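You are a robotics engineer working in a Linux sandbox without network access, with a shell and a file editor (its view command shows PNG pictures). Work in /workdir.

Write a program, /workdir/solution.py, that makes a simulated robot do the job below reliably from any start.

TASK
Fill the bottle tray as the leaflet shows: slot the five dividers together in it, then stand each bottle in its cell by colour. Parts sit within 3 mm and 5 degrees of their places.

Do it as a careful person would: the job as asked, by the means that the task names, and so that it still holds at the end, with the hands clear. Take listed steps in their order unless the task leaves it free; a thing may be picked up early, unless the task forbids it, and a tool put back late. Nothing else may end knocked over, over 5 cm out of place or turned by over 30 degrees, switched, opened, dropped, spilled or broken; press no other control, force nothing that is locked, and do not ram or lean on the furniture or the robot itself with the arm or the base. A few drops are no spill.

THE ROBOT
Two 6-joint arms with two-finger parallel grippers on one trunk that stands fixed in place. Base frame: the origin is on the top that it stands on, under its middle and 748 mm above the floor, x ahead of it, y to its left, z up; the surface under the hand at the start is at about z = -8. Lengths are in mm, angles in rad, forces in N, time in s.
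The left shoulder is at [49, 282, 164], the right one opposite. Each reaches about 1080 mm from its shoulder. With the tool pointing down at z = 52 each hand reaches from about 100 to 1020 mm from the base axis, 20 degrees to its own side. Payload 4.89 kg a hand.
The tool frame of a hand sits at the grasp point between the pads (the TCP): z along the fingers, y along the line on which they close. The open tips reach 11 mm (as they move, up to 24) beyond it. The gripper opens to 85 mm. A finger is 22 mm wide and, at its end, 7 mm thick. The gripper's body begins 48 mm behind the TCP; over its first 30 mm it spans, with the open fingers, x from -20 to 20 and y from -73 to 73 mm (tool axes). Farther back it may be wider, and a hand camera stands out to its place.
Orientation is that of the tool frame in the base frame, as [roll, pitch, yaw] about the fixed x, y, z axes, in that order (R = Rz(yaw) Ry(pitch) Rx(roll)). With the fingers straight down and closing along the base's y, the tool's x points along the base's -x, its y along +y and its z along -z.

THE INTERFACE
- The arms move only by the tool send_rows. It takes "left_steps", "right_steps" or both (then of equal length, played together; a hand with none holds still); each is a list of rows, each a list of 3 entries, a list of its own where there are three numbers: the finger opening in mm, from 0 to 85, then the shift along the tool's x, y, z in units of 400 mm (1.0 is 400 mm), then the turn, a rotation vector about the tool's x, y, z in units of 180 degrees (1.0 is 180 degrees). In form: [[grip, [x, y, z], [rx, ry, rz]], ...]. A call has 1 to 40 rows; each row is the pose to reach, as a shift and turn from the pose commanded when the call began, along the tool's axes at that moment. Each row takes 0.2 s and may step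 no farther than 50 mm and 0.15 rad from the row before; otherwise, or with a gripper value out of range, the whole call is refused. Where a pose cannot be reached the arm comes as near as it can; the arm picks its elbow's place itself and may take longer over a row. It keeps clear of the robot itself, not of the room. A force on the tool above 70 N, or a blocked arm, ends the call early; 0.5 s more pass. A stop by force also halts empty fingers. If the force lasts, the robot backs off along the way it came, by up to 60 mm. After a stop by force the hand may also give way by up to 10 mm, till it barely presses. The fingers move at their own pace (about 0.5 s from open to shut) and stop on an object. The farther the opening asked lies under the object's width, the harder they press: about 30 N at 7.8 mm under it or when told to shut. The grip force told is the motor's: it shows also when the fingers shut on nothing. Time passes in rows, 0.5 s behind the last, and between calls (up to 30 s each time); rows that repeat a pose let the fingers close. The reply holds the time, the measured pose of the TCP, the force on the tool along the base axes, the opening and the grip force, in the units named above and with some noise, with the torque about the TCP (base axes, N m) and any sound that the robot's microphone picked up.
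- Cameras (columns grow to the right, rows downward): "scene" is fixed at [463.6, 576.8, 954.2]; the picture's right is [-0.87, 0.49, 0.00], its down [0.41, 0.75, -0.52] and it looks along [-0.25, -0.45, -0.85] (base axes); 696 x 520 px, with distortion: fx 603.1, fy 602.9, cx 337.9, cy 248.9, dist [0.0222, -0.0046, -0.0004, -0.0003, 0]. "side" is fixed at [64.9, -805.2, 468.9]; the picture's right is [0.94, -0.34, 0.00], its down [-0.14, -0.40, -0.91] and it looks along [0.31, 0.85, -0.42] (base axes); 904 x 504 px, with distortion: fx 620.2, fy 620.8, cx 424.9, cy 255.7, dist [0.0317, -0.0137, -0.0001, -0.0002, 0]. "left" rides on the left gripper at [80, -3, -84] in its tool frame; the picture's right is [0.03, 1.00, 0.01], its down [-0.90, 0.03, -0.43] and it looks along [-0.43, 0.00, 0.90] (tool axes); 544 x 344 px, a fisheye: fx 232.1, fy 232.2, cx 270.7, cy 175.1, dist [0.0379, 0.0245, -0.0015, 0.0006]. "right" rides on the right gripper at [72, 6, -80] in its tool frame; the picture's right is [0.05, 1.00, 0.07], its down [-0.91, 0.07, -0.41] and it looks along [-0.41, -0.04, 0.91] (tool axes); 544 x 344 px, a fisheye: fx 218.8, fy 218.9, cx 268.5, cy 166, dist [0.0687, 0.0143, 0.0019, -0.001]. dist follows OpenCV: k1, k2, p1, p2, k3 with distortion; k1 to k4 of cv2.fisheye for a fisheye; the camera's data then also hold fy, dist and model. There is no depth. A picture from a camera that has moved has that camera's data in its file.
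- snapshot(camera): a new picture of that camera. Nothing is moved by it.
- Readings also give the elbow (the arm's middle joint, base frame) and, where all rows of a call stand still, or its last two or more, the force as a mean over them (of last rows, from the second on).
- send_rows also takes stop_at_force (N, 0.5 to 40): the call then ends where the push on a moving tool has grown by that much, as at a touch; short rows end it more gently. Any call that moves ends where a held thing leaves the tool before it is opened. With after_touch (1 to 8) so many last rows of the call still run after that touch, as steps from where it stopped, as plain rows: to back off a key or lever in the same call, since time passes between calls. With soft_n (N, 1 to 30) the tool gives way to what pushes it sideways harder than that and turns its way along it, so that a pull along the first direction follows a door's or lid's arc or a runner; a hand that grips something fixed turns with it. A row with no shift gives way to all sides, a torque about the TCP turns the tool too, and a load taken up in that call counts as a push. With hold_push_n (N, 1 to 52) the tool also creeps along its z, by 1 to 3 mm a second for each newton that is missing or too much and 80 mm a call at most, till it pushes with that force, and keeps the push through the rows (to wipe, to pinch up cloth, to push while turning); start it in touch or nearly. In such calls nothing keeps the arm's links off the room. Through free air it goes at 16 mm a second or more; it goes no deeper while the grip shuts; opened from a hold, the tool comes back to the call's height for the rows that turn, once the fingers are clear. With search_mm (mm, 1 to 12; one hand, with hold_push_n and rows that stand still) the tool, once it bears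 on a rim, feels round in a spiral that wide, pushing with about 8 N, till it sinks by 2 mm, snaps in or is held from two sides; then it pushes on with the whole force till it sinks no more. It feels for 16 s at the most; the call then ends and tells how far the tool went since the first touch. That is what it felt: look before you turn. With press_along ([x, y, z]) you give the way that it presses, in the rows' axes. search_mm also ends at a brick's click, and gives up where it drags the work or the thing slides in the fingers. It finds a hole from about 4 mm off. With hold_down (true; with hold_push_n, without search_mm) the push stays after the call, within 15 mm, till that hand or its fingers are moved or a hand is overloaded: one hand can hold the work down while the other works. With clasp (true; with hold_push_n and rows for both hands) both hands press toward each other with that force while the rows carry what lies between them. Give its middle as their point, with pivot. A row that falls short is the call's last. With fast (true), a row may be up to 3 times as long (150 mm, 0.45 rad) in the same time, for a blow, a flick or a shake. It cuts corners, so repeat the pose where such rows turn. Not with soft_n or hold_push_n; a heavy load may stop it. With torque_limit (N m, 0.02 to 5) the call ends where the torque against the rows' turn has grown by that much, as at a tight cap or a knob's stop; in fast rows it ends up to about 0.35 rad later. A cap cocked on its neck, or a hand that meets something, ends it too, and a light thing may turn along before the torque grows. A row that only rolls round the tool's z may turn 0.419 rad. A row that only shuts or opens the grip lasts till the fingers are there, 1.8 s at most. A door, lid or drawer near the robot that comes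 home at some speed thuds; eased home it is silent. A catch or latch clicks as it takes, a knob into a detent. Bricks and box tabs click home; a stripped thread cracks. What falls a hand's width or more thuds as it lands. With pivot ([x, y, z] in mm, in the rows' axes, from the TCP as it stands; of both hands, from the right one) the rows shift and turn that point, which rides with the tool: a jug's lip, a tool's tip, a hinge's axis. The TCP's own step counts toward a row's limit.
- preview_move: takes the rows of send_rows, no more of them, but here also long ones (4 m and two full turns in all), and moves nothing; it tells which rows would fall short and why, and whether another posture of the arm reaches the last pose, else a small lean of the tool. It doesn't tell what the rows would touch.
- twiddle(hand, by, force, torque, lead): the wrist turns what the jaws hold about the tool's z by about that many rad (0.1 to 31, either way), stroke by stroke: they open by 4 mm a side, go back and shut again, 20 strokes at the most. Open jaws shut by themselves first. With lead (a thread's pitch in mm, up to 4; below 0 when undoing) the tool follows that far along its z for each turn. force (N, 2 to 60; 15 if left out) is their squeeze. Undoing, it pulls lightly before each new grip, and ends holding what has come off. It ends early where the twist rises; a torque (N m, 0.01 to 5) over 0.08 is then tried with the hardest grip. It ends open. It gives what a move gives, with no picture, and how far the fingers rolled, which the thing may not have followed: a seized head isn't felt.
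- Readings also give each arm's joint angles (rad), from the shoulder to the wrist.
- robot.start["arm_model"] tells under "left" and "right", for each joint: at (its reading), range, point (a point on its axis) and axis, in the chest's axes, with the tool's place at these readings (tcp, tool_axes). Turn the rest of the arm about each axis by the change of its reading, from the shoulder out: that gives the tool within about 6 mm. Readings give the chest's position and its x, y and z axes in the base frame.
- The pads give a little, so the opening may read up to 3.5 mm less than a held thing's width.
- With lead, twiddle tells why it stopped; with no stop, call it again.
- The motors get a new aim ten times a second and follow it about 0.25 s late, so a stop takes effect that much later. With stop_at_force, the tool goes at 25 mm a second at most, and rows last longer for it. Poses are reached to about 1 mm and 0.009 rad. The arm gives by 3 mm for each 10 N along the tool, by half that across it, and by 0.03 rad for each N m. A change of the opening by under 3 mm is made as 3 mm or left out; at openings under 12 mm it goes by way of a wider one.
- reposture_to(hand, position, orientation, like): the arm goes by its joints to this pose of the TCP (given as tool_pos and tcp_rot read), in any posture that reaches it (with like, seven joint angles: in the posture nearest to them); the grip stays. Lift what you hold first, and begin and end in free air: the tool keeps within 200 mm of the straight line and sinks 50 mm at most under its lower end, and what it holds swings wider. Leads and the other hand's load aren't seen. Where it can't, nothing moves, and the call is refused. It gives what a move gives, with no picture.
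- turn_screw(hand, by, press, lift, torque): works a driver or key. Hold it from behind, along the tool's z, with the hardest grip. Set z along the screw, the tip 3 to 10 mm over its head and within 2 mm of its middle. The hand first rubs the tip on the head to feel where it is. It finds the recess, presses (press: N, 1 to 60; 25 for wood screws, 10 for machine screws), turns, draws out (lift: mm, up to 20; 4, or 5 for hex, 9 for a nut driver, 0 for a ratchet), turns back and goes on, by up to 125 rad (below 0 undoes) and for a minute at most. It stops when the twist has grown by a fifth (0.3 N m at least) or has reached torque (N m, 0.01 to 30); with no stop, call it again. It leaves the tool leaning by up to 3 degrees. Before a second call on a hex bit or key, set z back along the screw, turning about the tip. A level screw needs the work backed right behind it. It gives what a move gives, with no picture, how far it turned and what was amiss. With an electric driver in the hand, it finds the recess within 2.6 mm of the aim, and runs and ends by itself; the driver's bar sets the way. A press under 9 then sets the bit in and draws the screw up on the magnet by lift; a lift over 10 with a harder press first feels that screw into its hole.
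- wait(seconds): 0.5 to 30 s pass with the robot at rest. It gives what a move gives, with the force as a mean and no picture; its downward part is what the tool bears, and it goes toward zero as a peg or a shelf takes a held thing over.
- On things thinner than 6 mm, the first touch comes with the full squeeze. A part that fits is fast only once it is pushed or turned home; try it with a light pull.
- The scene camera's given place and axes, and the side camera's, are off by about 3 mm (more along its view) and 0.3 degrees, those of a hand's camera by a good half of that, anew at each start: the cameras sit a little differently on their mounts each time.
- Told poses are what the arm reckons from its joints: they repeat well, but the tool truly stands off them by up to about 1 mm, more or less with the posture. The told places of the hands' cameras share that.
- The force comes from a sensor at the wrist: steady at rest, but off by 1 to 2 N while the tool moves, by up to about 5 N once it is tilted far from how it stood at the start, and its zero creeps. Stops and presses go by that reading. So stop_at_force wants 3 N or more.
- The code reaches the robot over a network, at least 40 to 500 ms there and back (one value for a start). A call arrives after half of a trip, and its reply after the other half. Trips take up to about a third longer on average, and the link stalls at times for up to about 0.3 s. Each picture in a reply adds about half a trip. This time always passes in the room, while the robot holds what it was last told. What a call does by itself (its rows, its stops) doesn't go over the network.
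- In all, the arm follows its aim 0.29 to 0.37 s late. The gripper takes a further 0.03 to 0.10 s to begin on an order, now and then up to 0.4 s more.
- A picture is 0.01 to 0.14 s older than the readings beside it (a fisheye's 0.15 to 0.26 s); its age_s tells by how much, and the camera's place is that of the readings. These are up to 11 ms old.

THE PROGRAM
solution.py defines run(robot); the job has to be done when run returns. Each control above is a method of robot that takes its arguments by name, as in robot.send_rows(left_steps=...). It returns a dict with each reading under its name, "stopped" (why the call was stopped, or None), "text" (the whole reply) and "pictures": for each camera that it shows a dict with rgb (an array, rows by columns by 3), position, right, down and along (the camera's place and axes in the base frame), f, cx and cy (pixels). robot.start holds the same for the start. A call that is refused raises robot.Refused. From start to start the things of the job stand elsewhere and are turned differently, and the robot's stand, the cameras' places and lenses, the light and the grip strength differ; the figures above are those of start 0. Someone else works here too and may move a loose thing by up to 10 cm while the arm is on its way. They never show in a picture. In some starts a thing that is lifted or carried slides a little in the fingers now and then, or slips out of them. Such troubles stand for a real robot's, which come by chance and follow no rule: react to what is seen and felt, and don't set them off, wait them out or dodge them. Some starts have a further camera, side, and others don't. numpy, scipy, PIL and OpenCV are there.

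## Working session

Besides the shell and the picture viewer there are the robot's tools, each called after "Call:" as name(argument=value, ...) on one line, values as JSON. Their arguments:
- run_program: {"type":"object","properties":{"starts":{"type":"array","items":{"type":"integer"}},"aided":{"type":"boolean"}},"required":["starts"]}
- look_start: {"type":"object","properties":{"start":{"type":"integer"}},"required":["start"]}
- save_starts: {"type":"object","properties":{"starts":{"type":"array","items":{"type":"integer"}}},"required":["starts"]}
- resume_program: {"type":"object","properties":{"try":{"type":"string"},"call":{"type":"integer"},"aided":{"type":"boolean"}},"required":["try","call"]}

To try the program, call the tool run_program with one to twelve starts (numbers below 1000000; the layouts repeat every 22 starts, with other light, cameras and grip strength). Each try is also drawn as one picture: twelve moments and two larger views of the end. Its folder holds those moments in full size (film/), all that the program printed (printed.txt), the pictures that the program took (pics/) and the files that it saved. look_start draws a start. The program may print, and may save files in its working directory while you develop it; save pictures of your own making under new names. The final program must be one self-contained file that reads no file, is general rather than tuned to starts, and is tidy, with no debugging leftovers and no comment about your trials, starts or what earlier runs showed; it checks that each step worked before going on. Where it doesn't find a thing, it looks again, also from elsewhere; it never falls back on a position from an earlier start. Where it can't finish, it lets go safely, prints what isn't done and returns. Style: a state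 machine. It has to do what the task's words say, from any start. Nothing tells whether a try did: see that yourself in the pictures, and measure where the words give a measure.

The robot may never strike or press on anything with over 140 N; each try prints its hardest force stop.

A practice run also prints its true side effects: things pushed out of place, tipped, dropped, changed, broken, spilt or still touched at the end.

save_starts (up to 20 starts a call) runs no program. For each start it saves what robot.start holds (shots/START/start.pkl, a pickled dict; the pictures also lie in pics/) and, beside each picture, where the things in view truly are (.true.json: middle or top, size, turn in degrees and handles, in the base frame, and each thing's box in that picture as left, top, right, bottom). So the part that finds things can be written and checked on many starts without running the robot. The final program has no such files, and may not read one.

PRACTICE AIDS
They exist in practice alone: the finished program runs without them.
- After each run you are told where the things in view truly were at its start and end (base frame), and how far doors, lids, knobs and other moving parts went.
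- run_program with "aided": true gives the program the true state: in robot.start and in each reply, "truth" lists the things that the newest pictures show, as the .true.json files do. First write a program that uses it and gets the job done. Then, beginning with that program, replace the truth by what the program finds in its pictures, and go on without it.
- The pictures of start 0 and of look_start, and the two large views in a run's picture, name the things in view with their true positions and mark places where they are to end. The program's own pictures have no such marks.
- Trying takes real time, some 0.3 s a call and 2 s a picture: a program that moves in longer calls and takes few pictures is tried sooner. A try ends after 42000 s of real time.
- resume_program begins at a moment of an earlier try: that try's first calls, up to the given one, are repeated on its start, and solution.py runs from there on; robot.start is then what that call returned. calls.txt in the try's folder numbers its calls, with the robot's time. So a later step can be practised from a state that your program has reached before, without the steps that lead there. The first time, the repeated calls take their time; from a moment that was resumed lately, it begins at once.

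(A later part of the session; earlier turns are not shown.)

```bash
cd /workdir/dev && cat parts/20_plan.py parts/30_view.py
```

```text
# ---------------------------------------------------------------------------- free ways

ROW_SHIFT, ROW_TURN = 42.0, 0.135
ROBOT_MARGIN = 8.0
CLEARANCE = 18.0
NO_REACH = -999.0


class Space:
    """What one arm has to keep clear of, with its opening and its load (balls, tool frame)."""

    def __init__(self, arm, now, opening, table, things, robot_balls, load=None):
        self.arm, self.table, self.robot_balls = arm, table, np.vstack([MAST, robot_balls])
        self.tool = tool_balls(opening) if load is None else np.vstack([tool_balls(opening), load])
        self.boxes = [box for thing in things if thing.kind != "bottle" for box in self.boxes_of(thing)]
        self.bottles = [thing.balls() for thing in things if thing.kind == "bottle"]
        self.shoulder_gaps = np.minimum(self.gaps_to_things(arm.solve(now[None])[2][0][:, 4:], []) - 4, 0)

    @staticmethod
    def boxes_of(thing):
        """A thing's boxes; the leaflet also has its prop, and behind that the wall."""
        if thing.kind != "leaflet":
            return thing.boxes()
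        foot = pose(thing.at[:3, 3], Z * yaw_of(thing.at))
        rear = apply(foot, [(-210, 200, 0), (210, 200, 0)])[:, 0].max()
        return thing.boxes() + [(foot @ pose((0, 135, 45)), np.array([205.0, 65, 55])),
                                (foot @ pose((0, 165, 100)), np.array([205.0, 35, 110])),
                                (pose((rear + 160, 0, 0)), np.array([100.0, 3000, 3000]))]

    def gaps_to_things(self, balls, boxes):
        gaps = [gap_to_box(balls, box) for box in boxes] + [gap_to_balls(balls, bottle) for bottle in self.bottles]
        return np.stack(gaps + [(balls[..., 2] - balls[..., 3]).min(1) - self.table], -1)

    def gaps(self, poses):
        """At each pose, the gap to each obstacle. The shoulder may stay as near to a thing as it is now."""
        _, possible, (upper, middle, lower) = self.arm.solve(poses)
        upper, middle, lower = upper[possible], middle[possible], lower[possible]
        tool = carried(poses[possible], self.tool)
        hand = np.concatenate([lower, tool], 1)
        moving = np.concatenate([middle, hand], 1)
        gaps = np.column_stack([
            gap_to_balls(hand, upper) - ROBOT_MARGIN, gap_to_balls(tool, middle),
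            gap_to_balls(np.concatenate([upper, moving], 1), self.robot_balls) - ROBOT_MARGIN,
            self.gaps_to_things(upper[:, 4:], []) - self.shoulder_gaps, self.gaps_to_things(moving, self.boxes)])
        result = np.full((len(poses), gaps.shape[1]), NO_REACH)
        result[possible] = gaps
        return result

    def room(self, poses):
        """The least gap at each pose."""
        poses = np.array(poses)
        return np.concatenate([[]] + [self.gaps(poses[k:k + 100]).min(1) for k in range(0, len(poses), 100)])

    def ground_tracks(self, a, b):
        """Ways from a to b as seen from above: straight, round the arm's base, and bowed."""
        share = np.linspace(0, 1, 41)[:, None]
        centre = self.arm.base[:2]
        straight = a + share * (b - a)
        polar = np.array([(np.hypot(*p), np.arctan2(p[1], p[0])) for p in (a - centre, b - centre)])
        radius, angle = (polar[0] + share * (polar[1] - polar[0])).T
        outward = np.stack([np.cos(angle), np.sin(angle)], -1)
        bow = np.sin(np.pi * share)
        aside = unit(np.array([a[1] - b[1], b[0] - a[0]]))
        return ([straight] + [centre + (radius[:, None] + by * bow) * outward for by in (0, 80)]
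                + [straight + by * bow * aside for by in (70, -70, 160, -160)])

    def way_over(self, first, last, track, height):
        """Up to the height, along the track while turning, and down: poses one row apart."""
        lower, upper = np.maximum([first[2, 3], last[2, 3]], height)
        length = np.hypot(np.linalg.norm(np.diff(track, axis=0), axis=1).sum(), upper - lower)
        joints = self.arm.solve(np.stack([first, last]))[0]
        turn = abs(np.diff(joints[:, 5] - joints[:, 0])[0]) + angle_between(first[:3, 2], last[:3, 2])
        share = np.linspace(0, 1, int(max(length / ROW_SHIFT, turn / ROW_TURN)) + 2)
        along = [np.interp(share, np.linspace(0, 1, len(track)), track[:, k]) for k in (0, 1)]
        level = self.arm.poses_along(np.stack(along + [lower + share * (upper - lower)], -1), first, last, share)
        return np.array(line(first, level[0]) + list(level[1:]) + line(level[-1], last))

    def way_out(self, at):
        """The pose itself or, if that is cramped, a roomier one a short way up and aside."""
        steps = [np.array([20 * np.cos(angle), 20 * np.sin(angle), 15]) for angle in np.arange(8) * np.pi / 4]
        rooms = np.min([self.room([pose(times * step) @ at for step in steps]) for times in (1, 2, 3)], axis=0)
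        return pose(3 * steps[rooms.argmax()]) @ at if self.room([at])[0] < min(rooms.max(), 2 * CLEARANCE) else at

    def route(self, first, last):
        """A free way between two poses, or None."""
        way = self.plain_route(first, last)
        if way is None and self.room([last])[0] > -ROBOT_MARGIN:
            way = self.plain_route(self.way_out(first), self.way_out(last))
            return None if way is None else np.array([self.way_out(first), *way, last])
        return way

    def plain_route(self, first, last):
        """The shortest free way up, over and down, if possible above the bottles' height; or None."""
        ends = self.gaps(np.stack([first, last]))
        if ends[1, 0] == NO_REACH:
            return None
        tool = carried(np.stack([first, last]), self.tool)
        depth = (np.array([first[2, 3], last[2, 3]]) - (tool[..., 2] - tool[..., 3]).min(1)).max()
        over = self.table + BOTTLE_HEIGHT + CLEARANCE + 2 + depth
        heights = [over + rise for rise in (0, 45, 100, 170, 250, -40, -90)]
        if np.linalg.norm((first - last)[:2, 3]) < 30:
            heights.insert(0, self.table)
        best, best_spare = None, -CLEARANCE
        for height in heights:
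            tracks = self.ground_tracks(first[:2, 3], last[:2, 3])
            for way in sorted((self.way_over(first, last, track, height) for track in tracks), key=len):
                away = np.stack([np.linalg.norm(way[:, :2, 3] - end[:2, 3], axis=1) for end in (first, last)])
                eased = ends[:, None] - 2 + away[..., None] * np.where(ends[:, None] == NO_REACH, 10.0, 0.1)
                wanted, gaps = np.minimum(eased.min(0), CLEARANCE), self.gaps(way)
                spare = (gaps - wanted).min()
                if spare >= 0:
                    return way
                if spare > best_spare and (gaps >= np.minimum(wanted, 2)).all():
                    best, best_spare = way, spare
        return best


def line(first, last, shift=ROW_SHIFT, turn=ROW_TURN):
    """Poses on the straight way from the first (left out) to the last."""
    step = inverse(first) @ last
    move, twist = step[:3, 3], turn_of(step)
    count = max(1, int(np.ceil(max(np.linalg.norm(move) / shift, np.linalg.norm(twist) / turn) - 1e-6)))
    return [first @ pose(move * k / count, twist * k / count) for k in range(1, count + 1)]


class Driver:
    """Talks to the robot in base-frame poses and keeps its newest readings."""

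    def __init__(self, robot):
        self.robot = robot
        self.reading = dict(robot.start)
        self.aim = {hand: self.at(hand) for hand in HANDS}
        self.opening = {hand: min(85.0, self.width(hand)) for hand in HANDS}

    def at(self, hand):
        T = pose(self.reading[hand + "_tool_pos"])
        T[:3, :3] = Rotation.from_euler("xyz", self.reading[hand + "_tcp_rot"]).as_matrix()
        return T

    def width(self, hand):
        return self.reading[hand + "_grip_width"]

    def force(self, hand):
        return np.array(self.reading[hand + "_wrist_force"])

    def rows(self, hand, poses):
        steps = inverse(self.aim[hand]) @ np.array(poses)
        return {hand + "_steps": [[float(self.opening[hand]), (step[:3, 3] / 400).tolist(), (twist / np.pi).tolist()]
                                  for step, twist in zip(steps, turn_of(steps))]}

    def follow(self, hand, way, row=49.0, **options):
        """Moves the hand through the poses, no more than so far a row; returns why it stopped early, or None."""
        poses = []
        for target in way:
            poses += line(poses[-1] if poses else self.aim[hand], target, row, 0.148)
        for first in range(0, len(poses), 40):
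            part = poses[first:first + 40]
            reply = self.robot.send_rows(**self.rows(hand, part), **options)
            self.reading.update(reply)
            stop = reply["stopped"] or ("out of reach" if "out of reach" in reply["text"] else None)
            self.aim[hand] = self.at(hand) if stop else part[-1]
            if stop:
                return stop
        return None

    def settle(self, hand, goal):
        """Moves straight to a near pose and takes out what the arm falls short of it."""
        for _ in range(3):
            self.aim[hand] = self.at(hand)
            miss = inverse(self.aim[hand]) @ goal
            if np.linalg.norm(miss[:3, 3]) < 0.35 and np.linalg.norm(turn_of(miss)) < 0.003:
                break
            stop = self.follow(hand, [goal], row=20.0)
            if stop:
                return stop
        return None

    def grip(self, hand, opening):
        self.opening[hand] = opening
        self.follow(hand, [self.aim[hand]])
        return self.width(hand)

    def picture(self, camera):
        return self.robot.snapshot(camera=camera)["pictures"][camera]


# ---------------------------------------------------------------------------- pictures

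HUES = {"red": 1, "yellow": 45, "green": 129, "blue": 216, "card": 30}
GAMMA = 2.0
FREE_SIGHT = 9000.0


def hsv_of(rgb):
    hsv = cv2.cvtColor(np.ascontiguousarray(rgb, np.float32).reshape(1, -1, 3), cv2.COLOR_RGB2HSV)
    return np.moveaxis(hsv.reshape(rgb.shape), -1, 0)


def likeness(rgb, colour):
    """How far, from 0 to 1, balanced pixels look like a bottle's colour or like card."""
    hue, saturation, value = hsv_of(rgb)
    if colour == "white":
        return np.clip((0.25 - saturation) / 0.08, 0, 1) * np.clip((value - 0.25) / 0.15, 0, 1)
    off = np.abs((hue - HUES[colour] + 180) % 360 - 180)
    return np.clip((22 - off) / 6, 0, 1) * np.clip((saturation - 0.19) / 0.1, 0, 1) * np.clip(value / 0.06 - 1, 0, 1)


def colour_of(rgb):
    """The bottle colour that is nearest to one balanced pixel."""
    hue, saturation, _ = hsv_of(rgb)
    return "white" if saturation < 0.17 else min(COLOURS[:-1], key=lambda name: abs((hue - HUES[name] + 180) % 360 - 180))


def gripper_outline(opening):
    """Convex pieces that cover the gripper, as clouds of points in the tool frame."""
    tip, pad = tip_reach(opening), opening / 2
    sections = [(11.5, [(pad, tip), (pad + 14, tip - 3), (pad + 14, tip - 40), (pad, tip - 40)]),
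                (20, [(pad, tip - 38), (pad + 14, tip - 38), (22, -90), (5, -90)]),
                (15, [(pad + 5, tip - 36), (pad + 29, tip - 42), (72, -75), (20, -90)]),
                (20, [(0, -46), (30, -46), (45, -90), (0, -90)])]
    pieces = []
    for side, (half, corners) in itertools.product((-1, 1), sections):
        points = np.array([(x, side * y, z) for x in (-half, half) for y, z in corners])
        pieces.append(((points[:, None] + points[None]) / 2).reshape(-1, 3))
    return pieces


class View:
    """A picture with its camera, balanced so that the table reads about 1 in every channel."""

    def __init__(self, camera, picture, mount, table, arm_balls, tool=None, opening=None):
        self.camera, self.lens, self.mount, self.tool = camera, picture, mount, tool
        self.hand = camera in HANDS
        self.told = pose(picture["position"])
        axes = np.array([picture["right"], picture["down"], picture["along"]]).T
        self.told[:3, :3] = Rotation.from_matrix(axes).as_matrix()
        self.rgb = picture["rgb"].astype(np.float32)
        height, width = self.rgb.shape[:2]
        self.sight = np.pad(self.distances_to(arm_balls)[3:-3, 3:-3], 3)
        self.gripper = np.zeros((height, width), np.uint8)
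        if self.hand:
            rows, columns = np.indices((height, width))
            self.sight *= np.hypot(columns - picture["cx"], rows - picture["cy"]) < 0.475 * width
            for piece in gripper_outline(opening):
                hull = cv2.convexHull(self.project(apply(tool, piece)).round().astype(np.int32))
                cv2.fillConvexPoly(self.gripper, hull, 1)
            self.gripper = cv2.erode(cv2.dilate(self.gripper, np.ones((13, 13), np.uint8)), np.ones((9, 9), np.uint8))
        self.rgb /= self.table_colour(table)
        self.light = self.rgb ** GAMMA

    @property
    def frame(self):
        """The camera's pose: the told one, put right by what is known of its mount's error."""
        return self.told @ pose(self.mount[:3], self.mount[3:])

    def detach(self):
        """Gives this view a mount error of its own, to be fitted without changing the camera's."""
        self.told, self.mount = self.frame, np.zeros(6)
        return self.mount

    def project(self, points):
        frame, lens = self.frame, self.lens
        x, y, z = np.moveaxis((points - frame[:3, 3]) @ frame[:3, :3], -1, 0)
        k = np.append(lens.get("dist", []), np.zeros(5))
        if lens.get("model") == "fisheye":
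            radius = np.hypot(x, y) + 1e-9
            angle = np.minimum(np.arctan2(radius, z), 1.7)
            scale = angle * np.polyval([k[3], k[2], k[1], k[0], 1], angle ** 2) / radius
            u, v = x * scale, y * scale
        else:
            depth = np.maximum(z, 0.7 * np.hypot(x, y) + 1e-6)
            x, y = x / depth, y / depth
            square = x * x + y * y
            scale = np.polyval([k[4], k[1], k[0], 1], square)
            u = x * scale + 2 * k[2] * x * y + k[3] * (square + 2 * x * x)
            v = y * scale + 2 * k[3] * x * y + k[2] * (square + 2 * y * y)
        return np.stack([lens["f"] * u + lens["cx"], lens.get("fy", lens["f"]) * v + lens["cy"]], -1) - 0.5

    @staticmethod
    def sample(image, pixels):
        """An image's values at a two-dimensional array of pixel positions."""
        pixels = pixels.astype(np.float32)
        return cv2.remap(image, pixels[..., 0], pixels[..., 1], cv2.INTER_LINEAR, borderMode=cv2.BORDER_REPLICATE)

    def distances_to(self, balls):
        """For each pixel, how far the camera sees till it meets one of the balls."""
        distances = np.full(self.rgb.shape[:2], FREE_SIGHT, np.float32)
        angles, eye = np.linspace(0, 2 * np.pi, 17)[:, None], self.told[:3, 3]
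        for *centre, radius in sorted(balls, key=lambda ball: -np.linalg.norm(ball[:3] - eye)):
            ray = unit(centre - eye)
            if ray @ self.told[:3, 2] > (0.0 if self.hand else 0.5):
                across = unit(np.cross(ray, self.told[:3, 0]))
                rim = centre + radius * (np.cos(angles) * across + np.sin(angles) * np.cross(ray, across))
                cv2.fillPoly(distances, [self.project(rim).round().astype(np.int32)], float(ray @ (centre - eye) - radius / 2))
        return distances

    def shows(self, points, pixels=None):
        """Which points lie in the picture and behind neither an arm nor the camera's own gripper."""
        pixels = (self.project(points) if pixels is None else pixels).round().astype(int)
        columns = np.clip(pixels[..., 0], 0, self.sight.shape[1] - 1)
        rows = np.clip(pixels[..., 1], 0, self.sight.shape[0] - 1)
        shown = np.linalg.norm(points - self.told[:3, 3], axis=-1) < self.sight[rows, columns]
        if self.hand:
            shown &= (self.gripper[rows, columns] == 0) | ((points - self.tool[:3, 3]) @ self.tool[:3, 0] > 11)
        return shown

    def sees(self, points, boxes=(), balls=()):
        """Which points the picture shows with no arm, box or ball in front of them."""
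        eye = self.frame[:3, 3]
        seen = self.shows(points)
        lengths = np.linalg.norm(points - eye, axis=1)
        every = np.vstack([np.zeros((0, 4)), *balls])
        along = unit(points - eye) @ (every[:, :3] - eye).T
        aside = dot(every[:, :3] - eye, every[:, :3] - eye) - along ** 2
        seen &= ~((aside < every[:, 3] ** 2) & (along > 0) & (along < lengths[:, None])).any(1)
        for frame, half in boxes:
            origin = (eye - frame[:3, 3]) @ frame[:3, :3]
            rays = (points - eye) @ frame[:3, :3] + 1e-9
            ends = np.stack([(-half - origin) / rays, (half - origin) / rays])
            enter, leave = ends.min(0).max(1), np.minimum(ends.max(0).min(1), 1)
            seen &= (leave - np.maximum(enter, 0)) * lengths < 0.3
        return seen

    def table_colour(self, table):
        eye, along = self.told[:3, 3], self.told[:3, 2]
        centre = eye if self.hand else eye + along * (table - eye[2]) / min(along[2], -0.2)
        xs, ys = np.meshgrid(np.arange(80, 520, 20), centre[1] + np.arange(-260, 261, 20))
        points = np.stack([xs.ravel(), ys.ravel(), np.full(xs.size, table)], -1)
        points = points[self.sees(points)]
        smooth = cv2.blur(self.rgb, (5, 5))
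        colours = self.sample(smooth, self.project(points)[None])[0] if len(points) > 30 else smooth[self.sight == FREE_SIGHT][::50]
        colours = colours[colours.sum(1) >= 0.6 * np.median(colours.sum(1))] + 1
        tints = np.log(colours[:, ::2] / colours[:, 1:2])
        alike = np.linalg.norm(tints[:, None] - tints[None], axis=-1) < 0.05
        votes = alike.sum(1) / (1 + (np.linalg.norm(tints, axis=1) / 0.25) ** 4)
        return np.median(colours[alike[np.argmax(votes)]], axis=0)
```

View /workdir/dev/m1.png

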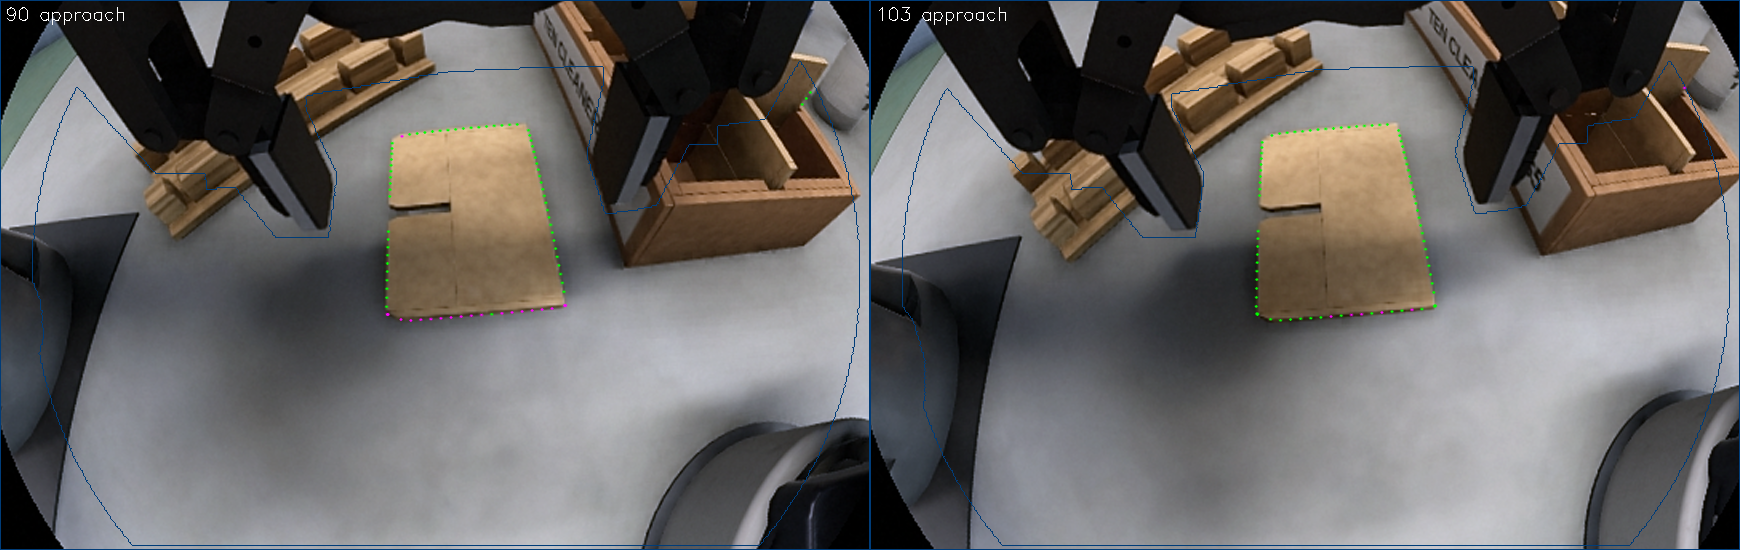

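```bash
cd /workdir/dev && cat parts/40_fit.py parts/50_find.py
```

```text
# ---------------------------------------------------------------------------- fitting shapes to edges

OUTLINE, LIT = 0.0, 1.0
MOUNT_DOUBT = np.array([1.5, 1.5, 2.0, 0.003, 0.003, 0.003])
PROFILE_STEP = 0.5


def edge(a, b, outward, sort=OUTLINE, step=4.0):
    """Samples along a straight edge: point, direction, the way out of its face, and its sort."""
    a, b = np.array(a, float), np.array(b, float)
    count = max(1, round(np.linalg.norm(b - a) / step))
    points = a + (np.arange(count)[:, None] + 0.5) / count * (b - a)
    return np.hstack([points, np.tile([*unit(b - a), *outward, sort], (count, 1))])


def box_outline(size, eye, step=4.0):
    """The edges at which a box stands out from what is behind it, as seen from the eye."""
    half, centre = size / 2, Z * size[2] / 2
    facing = lambda axis, side: side * (eye - centre)[axis] > half[axis]
    rows = []
    for (a, b, c), side_a, side_b in itertools.product(((0, 1, 2), (1, 2, 0), (2, 0, 1)), (-1, 1), (-1, 1)):
        if facing(a, side_a) != facing(b, side_b):
            out = side_a * np.eye(3)[a] + side_b * np.eye(3)[b]
            reach = np.eye(3)[c] * max(half[c] - 3, 0.5)
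            middle = centre + out * half
            rows.append(edge(middle - reach, middle + reach, out, OUTLINE, step if half[c] > 3 else 0.3))
    return np.vstack(rows)


def tray_edges(eye):
    rows = [box_outline(np.array(SIZES["tray"]), eye, 8.0)]
    rows[0] = rows[0][(rows[0][:, 2] > 1) & (rows[0][:, 2] < TRAY_HEIGHT - 1)]
    for (along, out, grooves), side in itertools.product(((X, Y, GROOVES), (Y, X, (0.0,))), (-1, 1)):
        outer = Z * TRAY_HEIGHT + side * out * (TRAY_HALF @ out[:2])
        inner = Z * TRAY_HEIGHT + side * out * (TRAY_INNER @ out[:2])
        reach = along * (TRAY_HALF @ along[:2] - 2)
        rows.append(edge(outer - reach, outer + reach, side * out, LIT))
        end = TRAY_INNER @ along[:2]
        marks = [-end] + [g + s * GROOVE_MOUTH for g in grooves for s in (-1, 1)] + [end]
        rows += [edge(inner + along * (a + 2), inner + along * (b - 2), -side * out, LIT)
                 for a, b in zip(marks[::2], marks[1::2])]
        for groove, way in itertools.product(grooves, (-1, 1)):
            lip = inner + along * (groove - way * GROOVE_MOUTH)
            if way * (lip - eye) @ along > 0.3 * (eye - lip)[2]:
                rows.append(edge(lip + side * out, lip + side * out * 4, way * along, LIT, 0.75))
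    return np.vstack(rows)


def divider_edges(thing, eye):
    """A divider's outline and slots; upright, also the lit strip of its top edge."""
    half, thick, height = thing.size[0] / 2, thing.size[1] / 2, thing.size[2]
    outline = box_outline(thing.size, eye)
    slots = GROOVES if thing.kind == "long" else (0.0,)
    mouth = height if thing.kind == "long" else 0.0
    at_slot = (np.abs(outline[:, :1] - slots).min(1) < 6) & (np.abs(outline[:, 2] - mouth) < 1)
    chamfer = (np.abs(outline[:, 0]) > half - 1) * np.clip(1 - outline[:, 2] / 7, 0, 1)
    outline[:, 0] -= np.sign(outline[:, 0]) * 2.5 * chamfer
    rows = [outline[~at_slot]]
    if abs(unit(eye - Z * height / 2)[1]) > 0.6:
        low, high = sorted((abs(mouth - 7), abs(mouth - SLOT_DEPTH + 2)))
        for slot, side in itertools.product(slots, (-1, 1)):
            x = slot + 3 * side
            y = thick * np.sign(eye[1]) * np.sign(side * (eye[0] - x))
            if abs(eye[0] - x) < 0.7 * abs(eye[1]):
                rows.append(edge((x, y, low), (x, y, high), -side * X))
    if eye[2] > height and thing.tilt < 0.7:
        rows[0] = rows[0][rows[0][:, 2] < height - 1]
        marks = [-half] + [g + s * GROOVE_MOUTH for g in slots for s in (-1, 1) if mouth] + [half]
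        for a, b in zip(marks[::2], marks[1::2]):
            rows += [edge((a + 2, s * thick, height), (b - 2, s * thick, height), s * Y, LIT) for s in (-1, 1)]
            rows += [edge((x, -0.5, height), (x, 0.5, height), s * X, LIT, 0.3) for x, s in ((a, -1), (b, 1))]
    return np.vstack(rows)


def bottle_edges(eye, colour):
    """The rim of the cap, the flanks of cap and body, and the near arcs of label and foot."""
    bearing, distance = np.arctan2(eye[1], eye[0]), np.hypot(eye[0], eye[1]) + 1e-6
    rows = []
    arcs = [(CAP_RADIUS - 0.35, BOTTLE_HEIGHT, np.pi, 28), (BOTTLE_RADIUS - 1.3, 3.0, 1.1, 8)]
    if colour != "white":
        arcs.append((BOTTLE_RADIUS, 50.0, 1.1, 10))
    for radius, z, span, count in arcs:
        angles = bearing + span * (2 * (np.arange(count) + 0.5) / count - 1)
        out = np.stack([np.cos(angles), np.sin(angles), 0 * angles], -1)
        flank_seen, from_above = out @ eye > radius + 0.1 * abs(eye[2] - z), eye[2] > z
        if z == BOTTLE_HEIGHT:
            keep, way_out = flank_seen | from_above, out if from_above else Z + 0 * out
        else:
            keep, way_out = flank_seen, 0 * out - Z
        rows.append(np.hstack([radius * out + Z * z, np.cross(Z, out), way_out, 0 * out[:, :1]])[keep])
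    flanks = [(CAP_RADIUS, z, 0.0) for z in (87, 91, 95, 99)]
    flanks += [(BOTTLE_RADIUS, z, 0.0) for z in (range(8, 63, 6) if colour == "white" else (8, 12, 16, 53, 57, 61))]
    flanks += [(BOTTLE_RADIUS * np.cos(a), 64 + 19 * np.sin(a), a) for a in np.arange(0.1, 1.0, 0.08)]
    for (radius, z, slope), side in itertools.product(flanks, (-1, 1)):
        graze = (radius - (eye[2] - z) * np.tan(slope)) / distance
        if abs(graze) < 0.75:
            angle = bearing + side * np.arccos(graze)
            out = np.array([np.cos(angle), np.sin(angle), 0])
            point, normal = radius * out + Z * z, out * np.cos(slope) + Z * np.sin(slope)
            rows.append([[*point, *unit(np.cross(normal, eye - point)), *normal, OUTLINE]])
    return np.vstack(rows)


def edges_of(thing, eye):
    """A thing's edge samples in its own frame, for an eye given in the base frame."""
    eye = apply(inverse(thing.at), eye)
    if thing.kind == "tray":
        return tray_edges(eye)
    if thing.kind == "bottle":
        return bottle_edges(eye, thing.colour)
    if thing.kind == "leaflet":
        return box_outline(thing.size, eye, 12.0)
    return divider_edges(thing, eye)


def screens(thing, others):
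    """The boxes and balls that may hide a thing's edges, the tray's own walls among them."""
    boxes, balls = thing.boxes() if thing.kind == "tray" else [], []
    for other in others:
        if other is thing:
            continue
        if other.kind == "bottle":
            balls.append(other.balls() + [0, 0, 0, 2])
        else:
            boxes += [(frame, half + (other.kind != "tray") * np.array([1, 1.5, 0])) for frame, half in other.boxes()]
    return boxes, balls


def skew_rows(points, gradients):
    """How far points move along their gradients for a small shift and turn of their frame."""
    return np.hstack([gradients, np.cross(points, gradients)])


class Profiles:
    """How strong an edge each of a thing's visible edge samples finds at each offset across it."""

    def __init__(self, thing, view, others, reach):
        frame = view.frame
        rows = edges_of(thing, frame[:3, 3])
        end_on = np.abs(dot(rows[:, 3:6], unit(rows[:, :3] - apply(inverse(thing.at), frame[:3, 3])))) > 0.93
        rows = rows[view.sees(apply(thing.at, rows[:, :3]), *screens(thing, others)) & ~end_on]
        points = apply(thing.at, rows[:, :3])
        pixels = view.project(points)
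        slopes = np.stack([view.project(points + axis) - pixels for axis in np.eye(3)], -1)
        along, outward = (np.einsum("nij,nj->ni", slopes, rows[:, k:k + 3] @ thing.at[:3, :3].T) for k in (3, 6))
        across = unit(along)[:, ::-1] * [1, -1]
        across *= np.where(dot(across, outward) < 0, -1, 1)[:, None]
        gradients = np.einsum("nij,ni->nj", slopes, across)
        self.view, self.count = view, len(rows)
        self.pixels, self.across = pixels, across
        self.by_thing = skew_rows(rows[:, :3], gradients @ thing.at[:3, :3])
        self.by_mount = -skew_rows(apply(inverse(frame), points), gradients @ frame[:3, :3])
        self.strength = np.zeros((0, int(2 * reach / PROFILE_STEP) + 1))
        if not self.count:
            return
        offsets = np.arange(-reach - 2, reach + 2.1, PROFILE_STEP)
        grid = pixels[:, None] + offsets[:, None] * across[:, None]
        light = np.mean([view.sample(view.light, grid + by * unit(along)[:, None]) for by in (-1.2, 0, 1.2)], 0)
        light = ndimage.gaussian_filter1d(light, 1.2, axis=1)
        colours = light ** (1 / GAMMA)
        bright = ndimage.maximum_filter1d(colours, 13, axis=1)[:, 4:-4] + 0.02
        change = np.linalg.norm((light[:, 5:-3] - light[:, 3:-5]) / (GAMMA * (0.8 * bright) ** (GAMMA - 1)), axis=-1)
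        self.strength = change / (bright.max(-1) + 0.3) * self.fitting(thing, rows, colours[:, 1:-7], colours[:, 7:-1])

    @staticmethod
    def fitting(thing, rows, inside, outside):
        """How well the colours on the two sides suit an edge of this thing, from 0 to 1."""
        if thing.kind == "leaflet":
            return likeness(inside, "white") * (inside.sum(-1) > 2)
        if thing.colour == "white":
            return likeness(inside, "white")
        hue = np.radians(HUES[thing.colour or "card"])
        tint = np.cos(hue - np.radians([0, 120, 240]))
        depth_in, depth_out = (side @ tint / (side.max(-1) + 0.1) for side in (inside, outside))
        suits = np.clip(depth_in / (0.3 if thing.colour else 0.12) - 0.4, 0, 1)
        lit = (inside - outside) @ [1, 0, -0.7] > 0
        return suits * np.where(rows[:, 9:] == LIT, lit, depth_in > depth_out - (0.2 if thing.colour else 0.1))


class Fit:
    """Moves a thing's pose onto the edges in the views.

    doubt is how far off the pose may be: shifts along and turns about the thing's own axes,
    about the point pivot. With mounts, the cameras' mount errors are fitted as well.
    support is the share of the visible edge samples that then lie on an edge, count their number;
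    end_support is that share among the samples that tell where the thing is along its length.
    """

    def __init__(self, thing, views, others, doubt, pivot=(0, 0, 0), reach=8.0, mounts=None):
        self.thing, self.views, self.others, self.mounts = thing, views, others, mounts or {}
        self.start, self.pivot = thing.at, pose(pivot)
        self.doubt = np.concatenate([np.array(doubt) + 1e-7] + [MOUNT_DOUBT * (1 if camera in HANDS else 2) for camera in self.mounts])
        self.state = np.concatenate([np.zeros(6)] + list(self.mounts.values()))
        self.support = self.end_support = self.count = 0
        for span in (reach, 4.0, 3.0):
            if not self.improve(span, search=span == reach):
                break

    @property
    def merit(self):
        """The support, less for a fit that rests on few samples."""
        return self.support * self.count / (self.count + 40)

    def holds(self, support=0.55, count=25):
        return self.support >= support and self.count >= count

    def linearise(self, reach):
        """The samples' edge strengths, how the samples move with the state, and their weights."""
        self.profiles = [Profiles(self.thing, view, self.others, reach) for view in self.views]
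        slopes = []
        for p in self.profiles:
            own = p.by_thing.copy()
            own[:, 3:] -= np.cross(self.pivot[:3, 3], own[:, :3])
            slopes.append(np.hstack([own] + [p.by_mount * (p.view.camera == camera) for camera in self.mounts]))
        trust = [np.full(p.count, 1.0 if p.view.hand else 0.2) for p in self.profiles]
        return np.vstack([p.strength for p in self.profiles]), np.vstack(slopes), np.concatenate(trust)

    @staticmethod
    def lengthwise(slopes, trust):
        """Each sample's share in telling where the thing is along its length."""
        weights = trust * slopes[:, 0] ** 2
        return weights / (weights.sum() + 0.1)

    def best_guess(self, strength, slopes, trust, reach):
        """The step, out of many within the doubt, that puts most samples near edges."""
        near = ndimage.gaussian_filter1d(np.tanh(strength / 0.12), 1.0, axis=1)
        chance = np.random.default_rng(0)
        step = np.zeros(len(self.state))
        weights = trust + 0.4 * trust.sum() * self.lengthwise(slopes, trust)
        for scale in (1.0, 0.4, 0.15):
            guesses = np.tile(step, (250, 1))
            guesses[1:, :6] += scale * self.doubt[:6] * chance.normal(size=(249, 6))
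            columns = np.round((guesses @ slopes.T + reach) / PROFILE_STEP).astype(int)
            within = (columns >= 0) & (columns < near.shape[1])
            scores = (near[np.arange(len(near)), columns * within] * within) @ weights
            step = guesses[np.argmax(scores - 0.3 * ((guesses / self.doubt) ** 2).sum(1))]
        return step

    def improve(self, reach, search):
        strength, slopes, trust = self.linearise(reach)
        self.count = len(strength)
        if self.count < 6:
            self.support = self.end_support = 0
            return False
        left, middle, right = strength[:, :-2], strength[:, 1:-1], strength[:, 2:]
        peaks = np.where((middle >= left) & (middle > right), middle, 0)
        places = (np.arange(1, middle.shape[1] + 1) * PROFILE_STEP - reach
                  + PROFILE_STEP * np.clip((right - left) / (2 * np.abs(2 * middle - left - right) + 1e-9), -0.5, 0.5))
        step = self.best_guess(strength, slopes, trust, reach) if search else np.zeros(len(self.state))
        samples = np.arange(self.count)
        for width in (2.0, 1.5, 1.2, 1.0, 0.8, 0.8):
            off = places - (slopes @ step)[:, None]
            chosen = np.argmax(peaks * np.exp(-0.5 * (off / (width + 0.5)) ** 2), axis=1)
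            found, off = peaks[samples, chosen], off[samples, chosen]
            weights = 4 * trust * np.tanh(found / 0.08) ** 2 / (1 + (off / width) ** 2) ** 2
            normal = slopes.T @ (weights[:, None] * slopes) + np.diag(self.doubt ** -2.0)
            step = np.linalg.solve(normal, slopes.T @ (weights * places[samples, chosen]) - self.state / self.doubt ** 2)
        self.state = self.state + step
        hits = (found > 0.035) & (np.abs(off) < 1.3)
        self.support, self.end_support = np.average(hits, weights=trust), hits @ self.lengthwise(slopes, trust)
        self.thing.at = self.start @ self.pivot @ pose(self.state[:3], self.state[3:6]) @ inverse(self.pivot)
        for k, mount in enumerate(self.mounts.values()):
            mount[:] = self.state[6 + 6 * k:12 + 6 * k]
        return True


# ---------------------------------------------------------------------------- finding things

class Level:
    """What the views agree on in a level plane: which way edges run, and the colours there."""

    STEP = 2.0

    def __init__(self, views, area, height):
        (x0, y0), (x1, y1) = area
        xs, ys = np.meshgrid(np.arange(x0, x1, self.STEP), np.arange(y0, y1, self.STEP))
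        self.points = np.stack([xs, ys, np.full(xs.shape, height)], -1)
        edges, rgb, card, total = 0, 0, 0, 0.05
        for view in views:
            pixels = view.project(self.points)
            rays = self.points - view.frame[:3, 3]
            distance = np.linalg.norm(rays, axis=-1)
            shown = cv2.erode(view.shows(self.points, pixels).astype(np.uint8), np.ones((3, 3), np.uint8))
            detail = np.minimum(self.STEP * view.lens["f"] / distance, 1.5) * np.maximum(-rays[..., 2] / distance, 0)
            weight = (shown * detail).astype(np.float32)
            image = cv2.GaussianBlur(view.sample(view.rgb, pixels), (0, 0), 0.6)
            slope = (cv2.Scharr(image, -1, 1, 0) + 1j * cv2.Scharr(image, -1, 0, 1)) / 32
            doubled = (slope ** 2).sum(-1) / (image.max(-1) + 0.3) ** 2
            edges = edges + weight * doubled / (np.abs(doubled) + 0.03 ** 2)
            rgb = rgb + weight[..., None] * image
            card = card + weight * likeness(image, "card")
            total = total + weight
        self.edges, self.rgb, self.card = edges / total, rgb / total[..., None], card / total

    def offsets(self, reach):
        """A template's offsets from its middle, as complex numbers."""
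        steps = np.arange(-int(reach / self.STEP) - 1, int(reach / self.STEP) + 2) * self.STEP
        return steps + 1j * steps[:, None]

    @staticmethod
    def match(image, kernel):
        return cv2.filter2D(np.ascontiguousarray(image), -1, kernel, borderType=cv2.BORDER_CONSTANT)

    def edge_match(self, weights, normals):
        """How well edges with these normals show under the template, at every spot."""
        kernel = weights * normals ** 2 / np.maximum(weights, 0).sum()
        return self.match(self.edges.real, kernel.real) + self.match(self.edges.imag, kernel.imag)

    def caps(self):
        at = self.offsets(CAP_RADIUS + 4)
        return self.edge_match(np.exp(-0.5 * ((np.abs(at) - CAP_RADIUS) / 1.2) ** 2), at / (np.abs(at) + 1e-9))

    def tray_rims(self, yaw):
        heading = np.exp(1j * yaw)
        at = self.offsets(np.hypot(*TRAY_HALF) + 4) / heading
        beyond = np.stack([np.abs(at.real), np.abs(at.imag)], -1) - (TRAY_HALF + TRAY_INNER) / 2
        off, ends = np.abs(beyond.max(-1)), beyond[..., 0] > beyond[..., 1]
        rim = self.edge_match(np.exp(-0.5 * ((off - 4.5) / 1.5) ** 2) * (1 + ends), heading * np.where(ends, 1, 1j))
        return rim * self.match(self.card, (off < 3) / (off < 3).sum())

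    def lines(self, yaw, length, of_card=True):
        """Straight edges that are this long and no longer."""
        heading = np.exp(1j * yaw)
        at = self.offsets(length / 2 + 22) / heading
        strip = np.exp(-0.5 * (at.imag / 2.0) ** 2)
        within, past = strip * (np.abs(at.real) < length / 2), strip * (np.abs(np.abs(at.real) - length / 2 - 12) < 9)
        score = self.edge_match(within - past, heading * 1j)
        return score * self.match(self.card, within / within.sum()) if of_card else score

    def peaks(self, score_at, yaws, least, apart, most):
        """The best spots over all these yaws, best first: each one's pose and colour."""
        best, turns = np.zeros((2,) + self.card.shape, np.float32)
        for yaw in yaws:
            score = score_at(yaw)
            turns[score > best] = yaw
            best = np.maximum(best, score)
        spots = np.argwhere((best == ndimage.maximum_filter(best, int(apart / self.STEP) | 1)) & (best > least))
        spots = sorted(map(tuple, spots), key=lambda spot: -best[spot])[:most]
        rgb = cv2.blur(self.rgb, (5, 5))
        return [(pose(self.points[spot], Z * turns[spot]), colour_of(rgb[spot])) for spot in spots]


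HALF_TURN = np.radians(np.arange(0, 180, 3))


def find_tray(views, area, table, contents):
    """The tray's pose, or None; contents(pose) gives the things that may then hide its edges."""
    level = Level(views, area, table + TRAY_HEIGHT)
    for at, _ in level.peaks(level.tray_rims, HALF_TURN, 0.05, 30, 6):
        tray = Thing("tray", raised(at, -TRAY_HEIGHT))
        if Fit(tray, views, contents(tray.at), (2, 2, 3, 0, 0, 0.02), reach=6).holds(0.6, 60):
            return tray.at
    return None


def find_standing(kind, views, area, table):
    """Likely upright bottles on the table or dividers in their rack, the likeliest first."""
    size = SIZES[kind]
    level = Level(views, area, table + size[2] + (0 if kind == "bottle" else RACK_FLOOR))
    if kind == "bottle":
        spots = level.peaks(lambda _: level.caps(), [0], 0.3, 40, 18)
    else:
        spots = level.peaks(lambda yaw: level.lines(yaw, size[0]), HALF_TURN, 0.2, 30, 14)
    return [Thing(kind, raised(at, -size[2]), colour if kind == "bottle" else None) for at, colour in spots]


def find_leaflet(views, area, table, others):
    level = Level(views, area, table + LEAFLET_FOOT)
    yaws = np.radians(np.arange(-120, -59, 2))
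    for at, _ in level.peaks(lambda yaw: level.lines(yaw, SIZES["leaflet"][0], False), yaws, 0.1, 40, 14):
        leaflet = Thing("leaflet", at @ pose(turn=-X * LEAFLET_LEAN))
        if Fit(leaflet, views, others, (12, 2, 2, 0.01, 0, 0.015), reach=14).holds(0.7, 60):
            return leaflet
    return None


def read_leaflet(leaflet, views, others):
    """The cells' colours in the leaflet's view from above, back row first; None unless all are clear."""
    dots = apply(leaflet.at, LEAFLET_DOTS)
    votes = np.zeros((len(dots), len(COLOURS)))
    for view in views:
        rays = view.frame[:3, 3] - dots
        clearness = view.sees(dots, *screens(leaflet, others)) * np.maximum(-rays @ leaflet.at[:3, 1], 0) / dot(rays, rays)
        for k, rgb in enumerate(view.sample(cv2.blur(view.rgb, (3, 3)), view.project(dots)[None])[0]):
            votes[k, COLOURS.index(colour_of(rgb))] += clearness[k] ** 2
    colours = [COLOURS[k] for k in votes.argmax(1)]
    return colours if votes.max(1).all() and sorted(colours) == sorted(2 * COLOURS) else None
```

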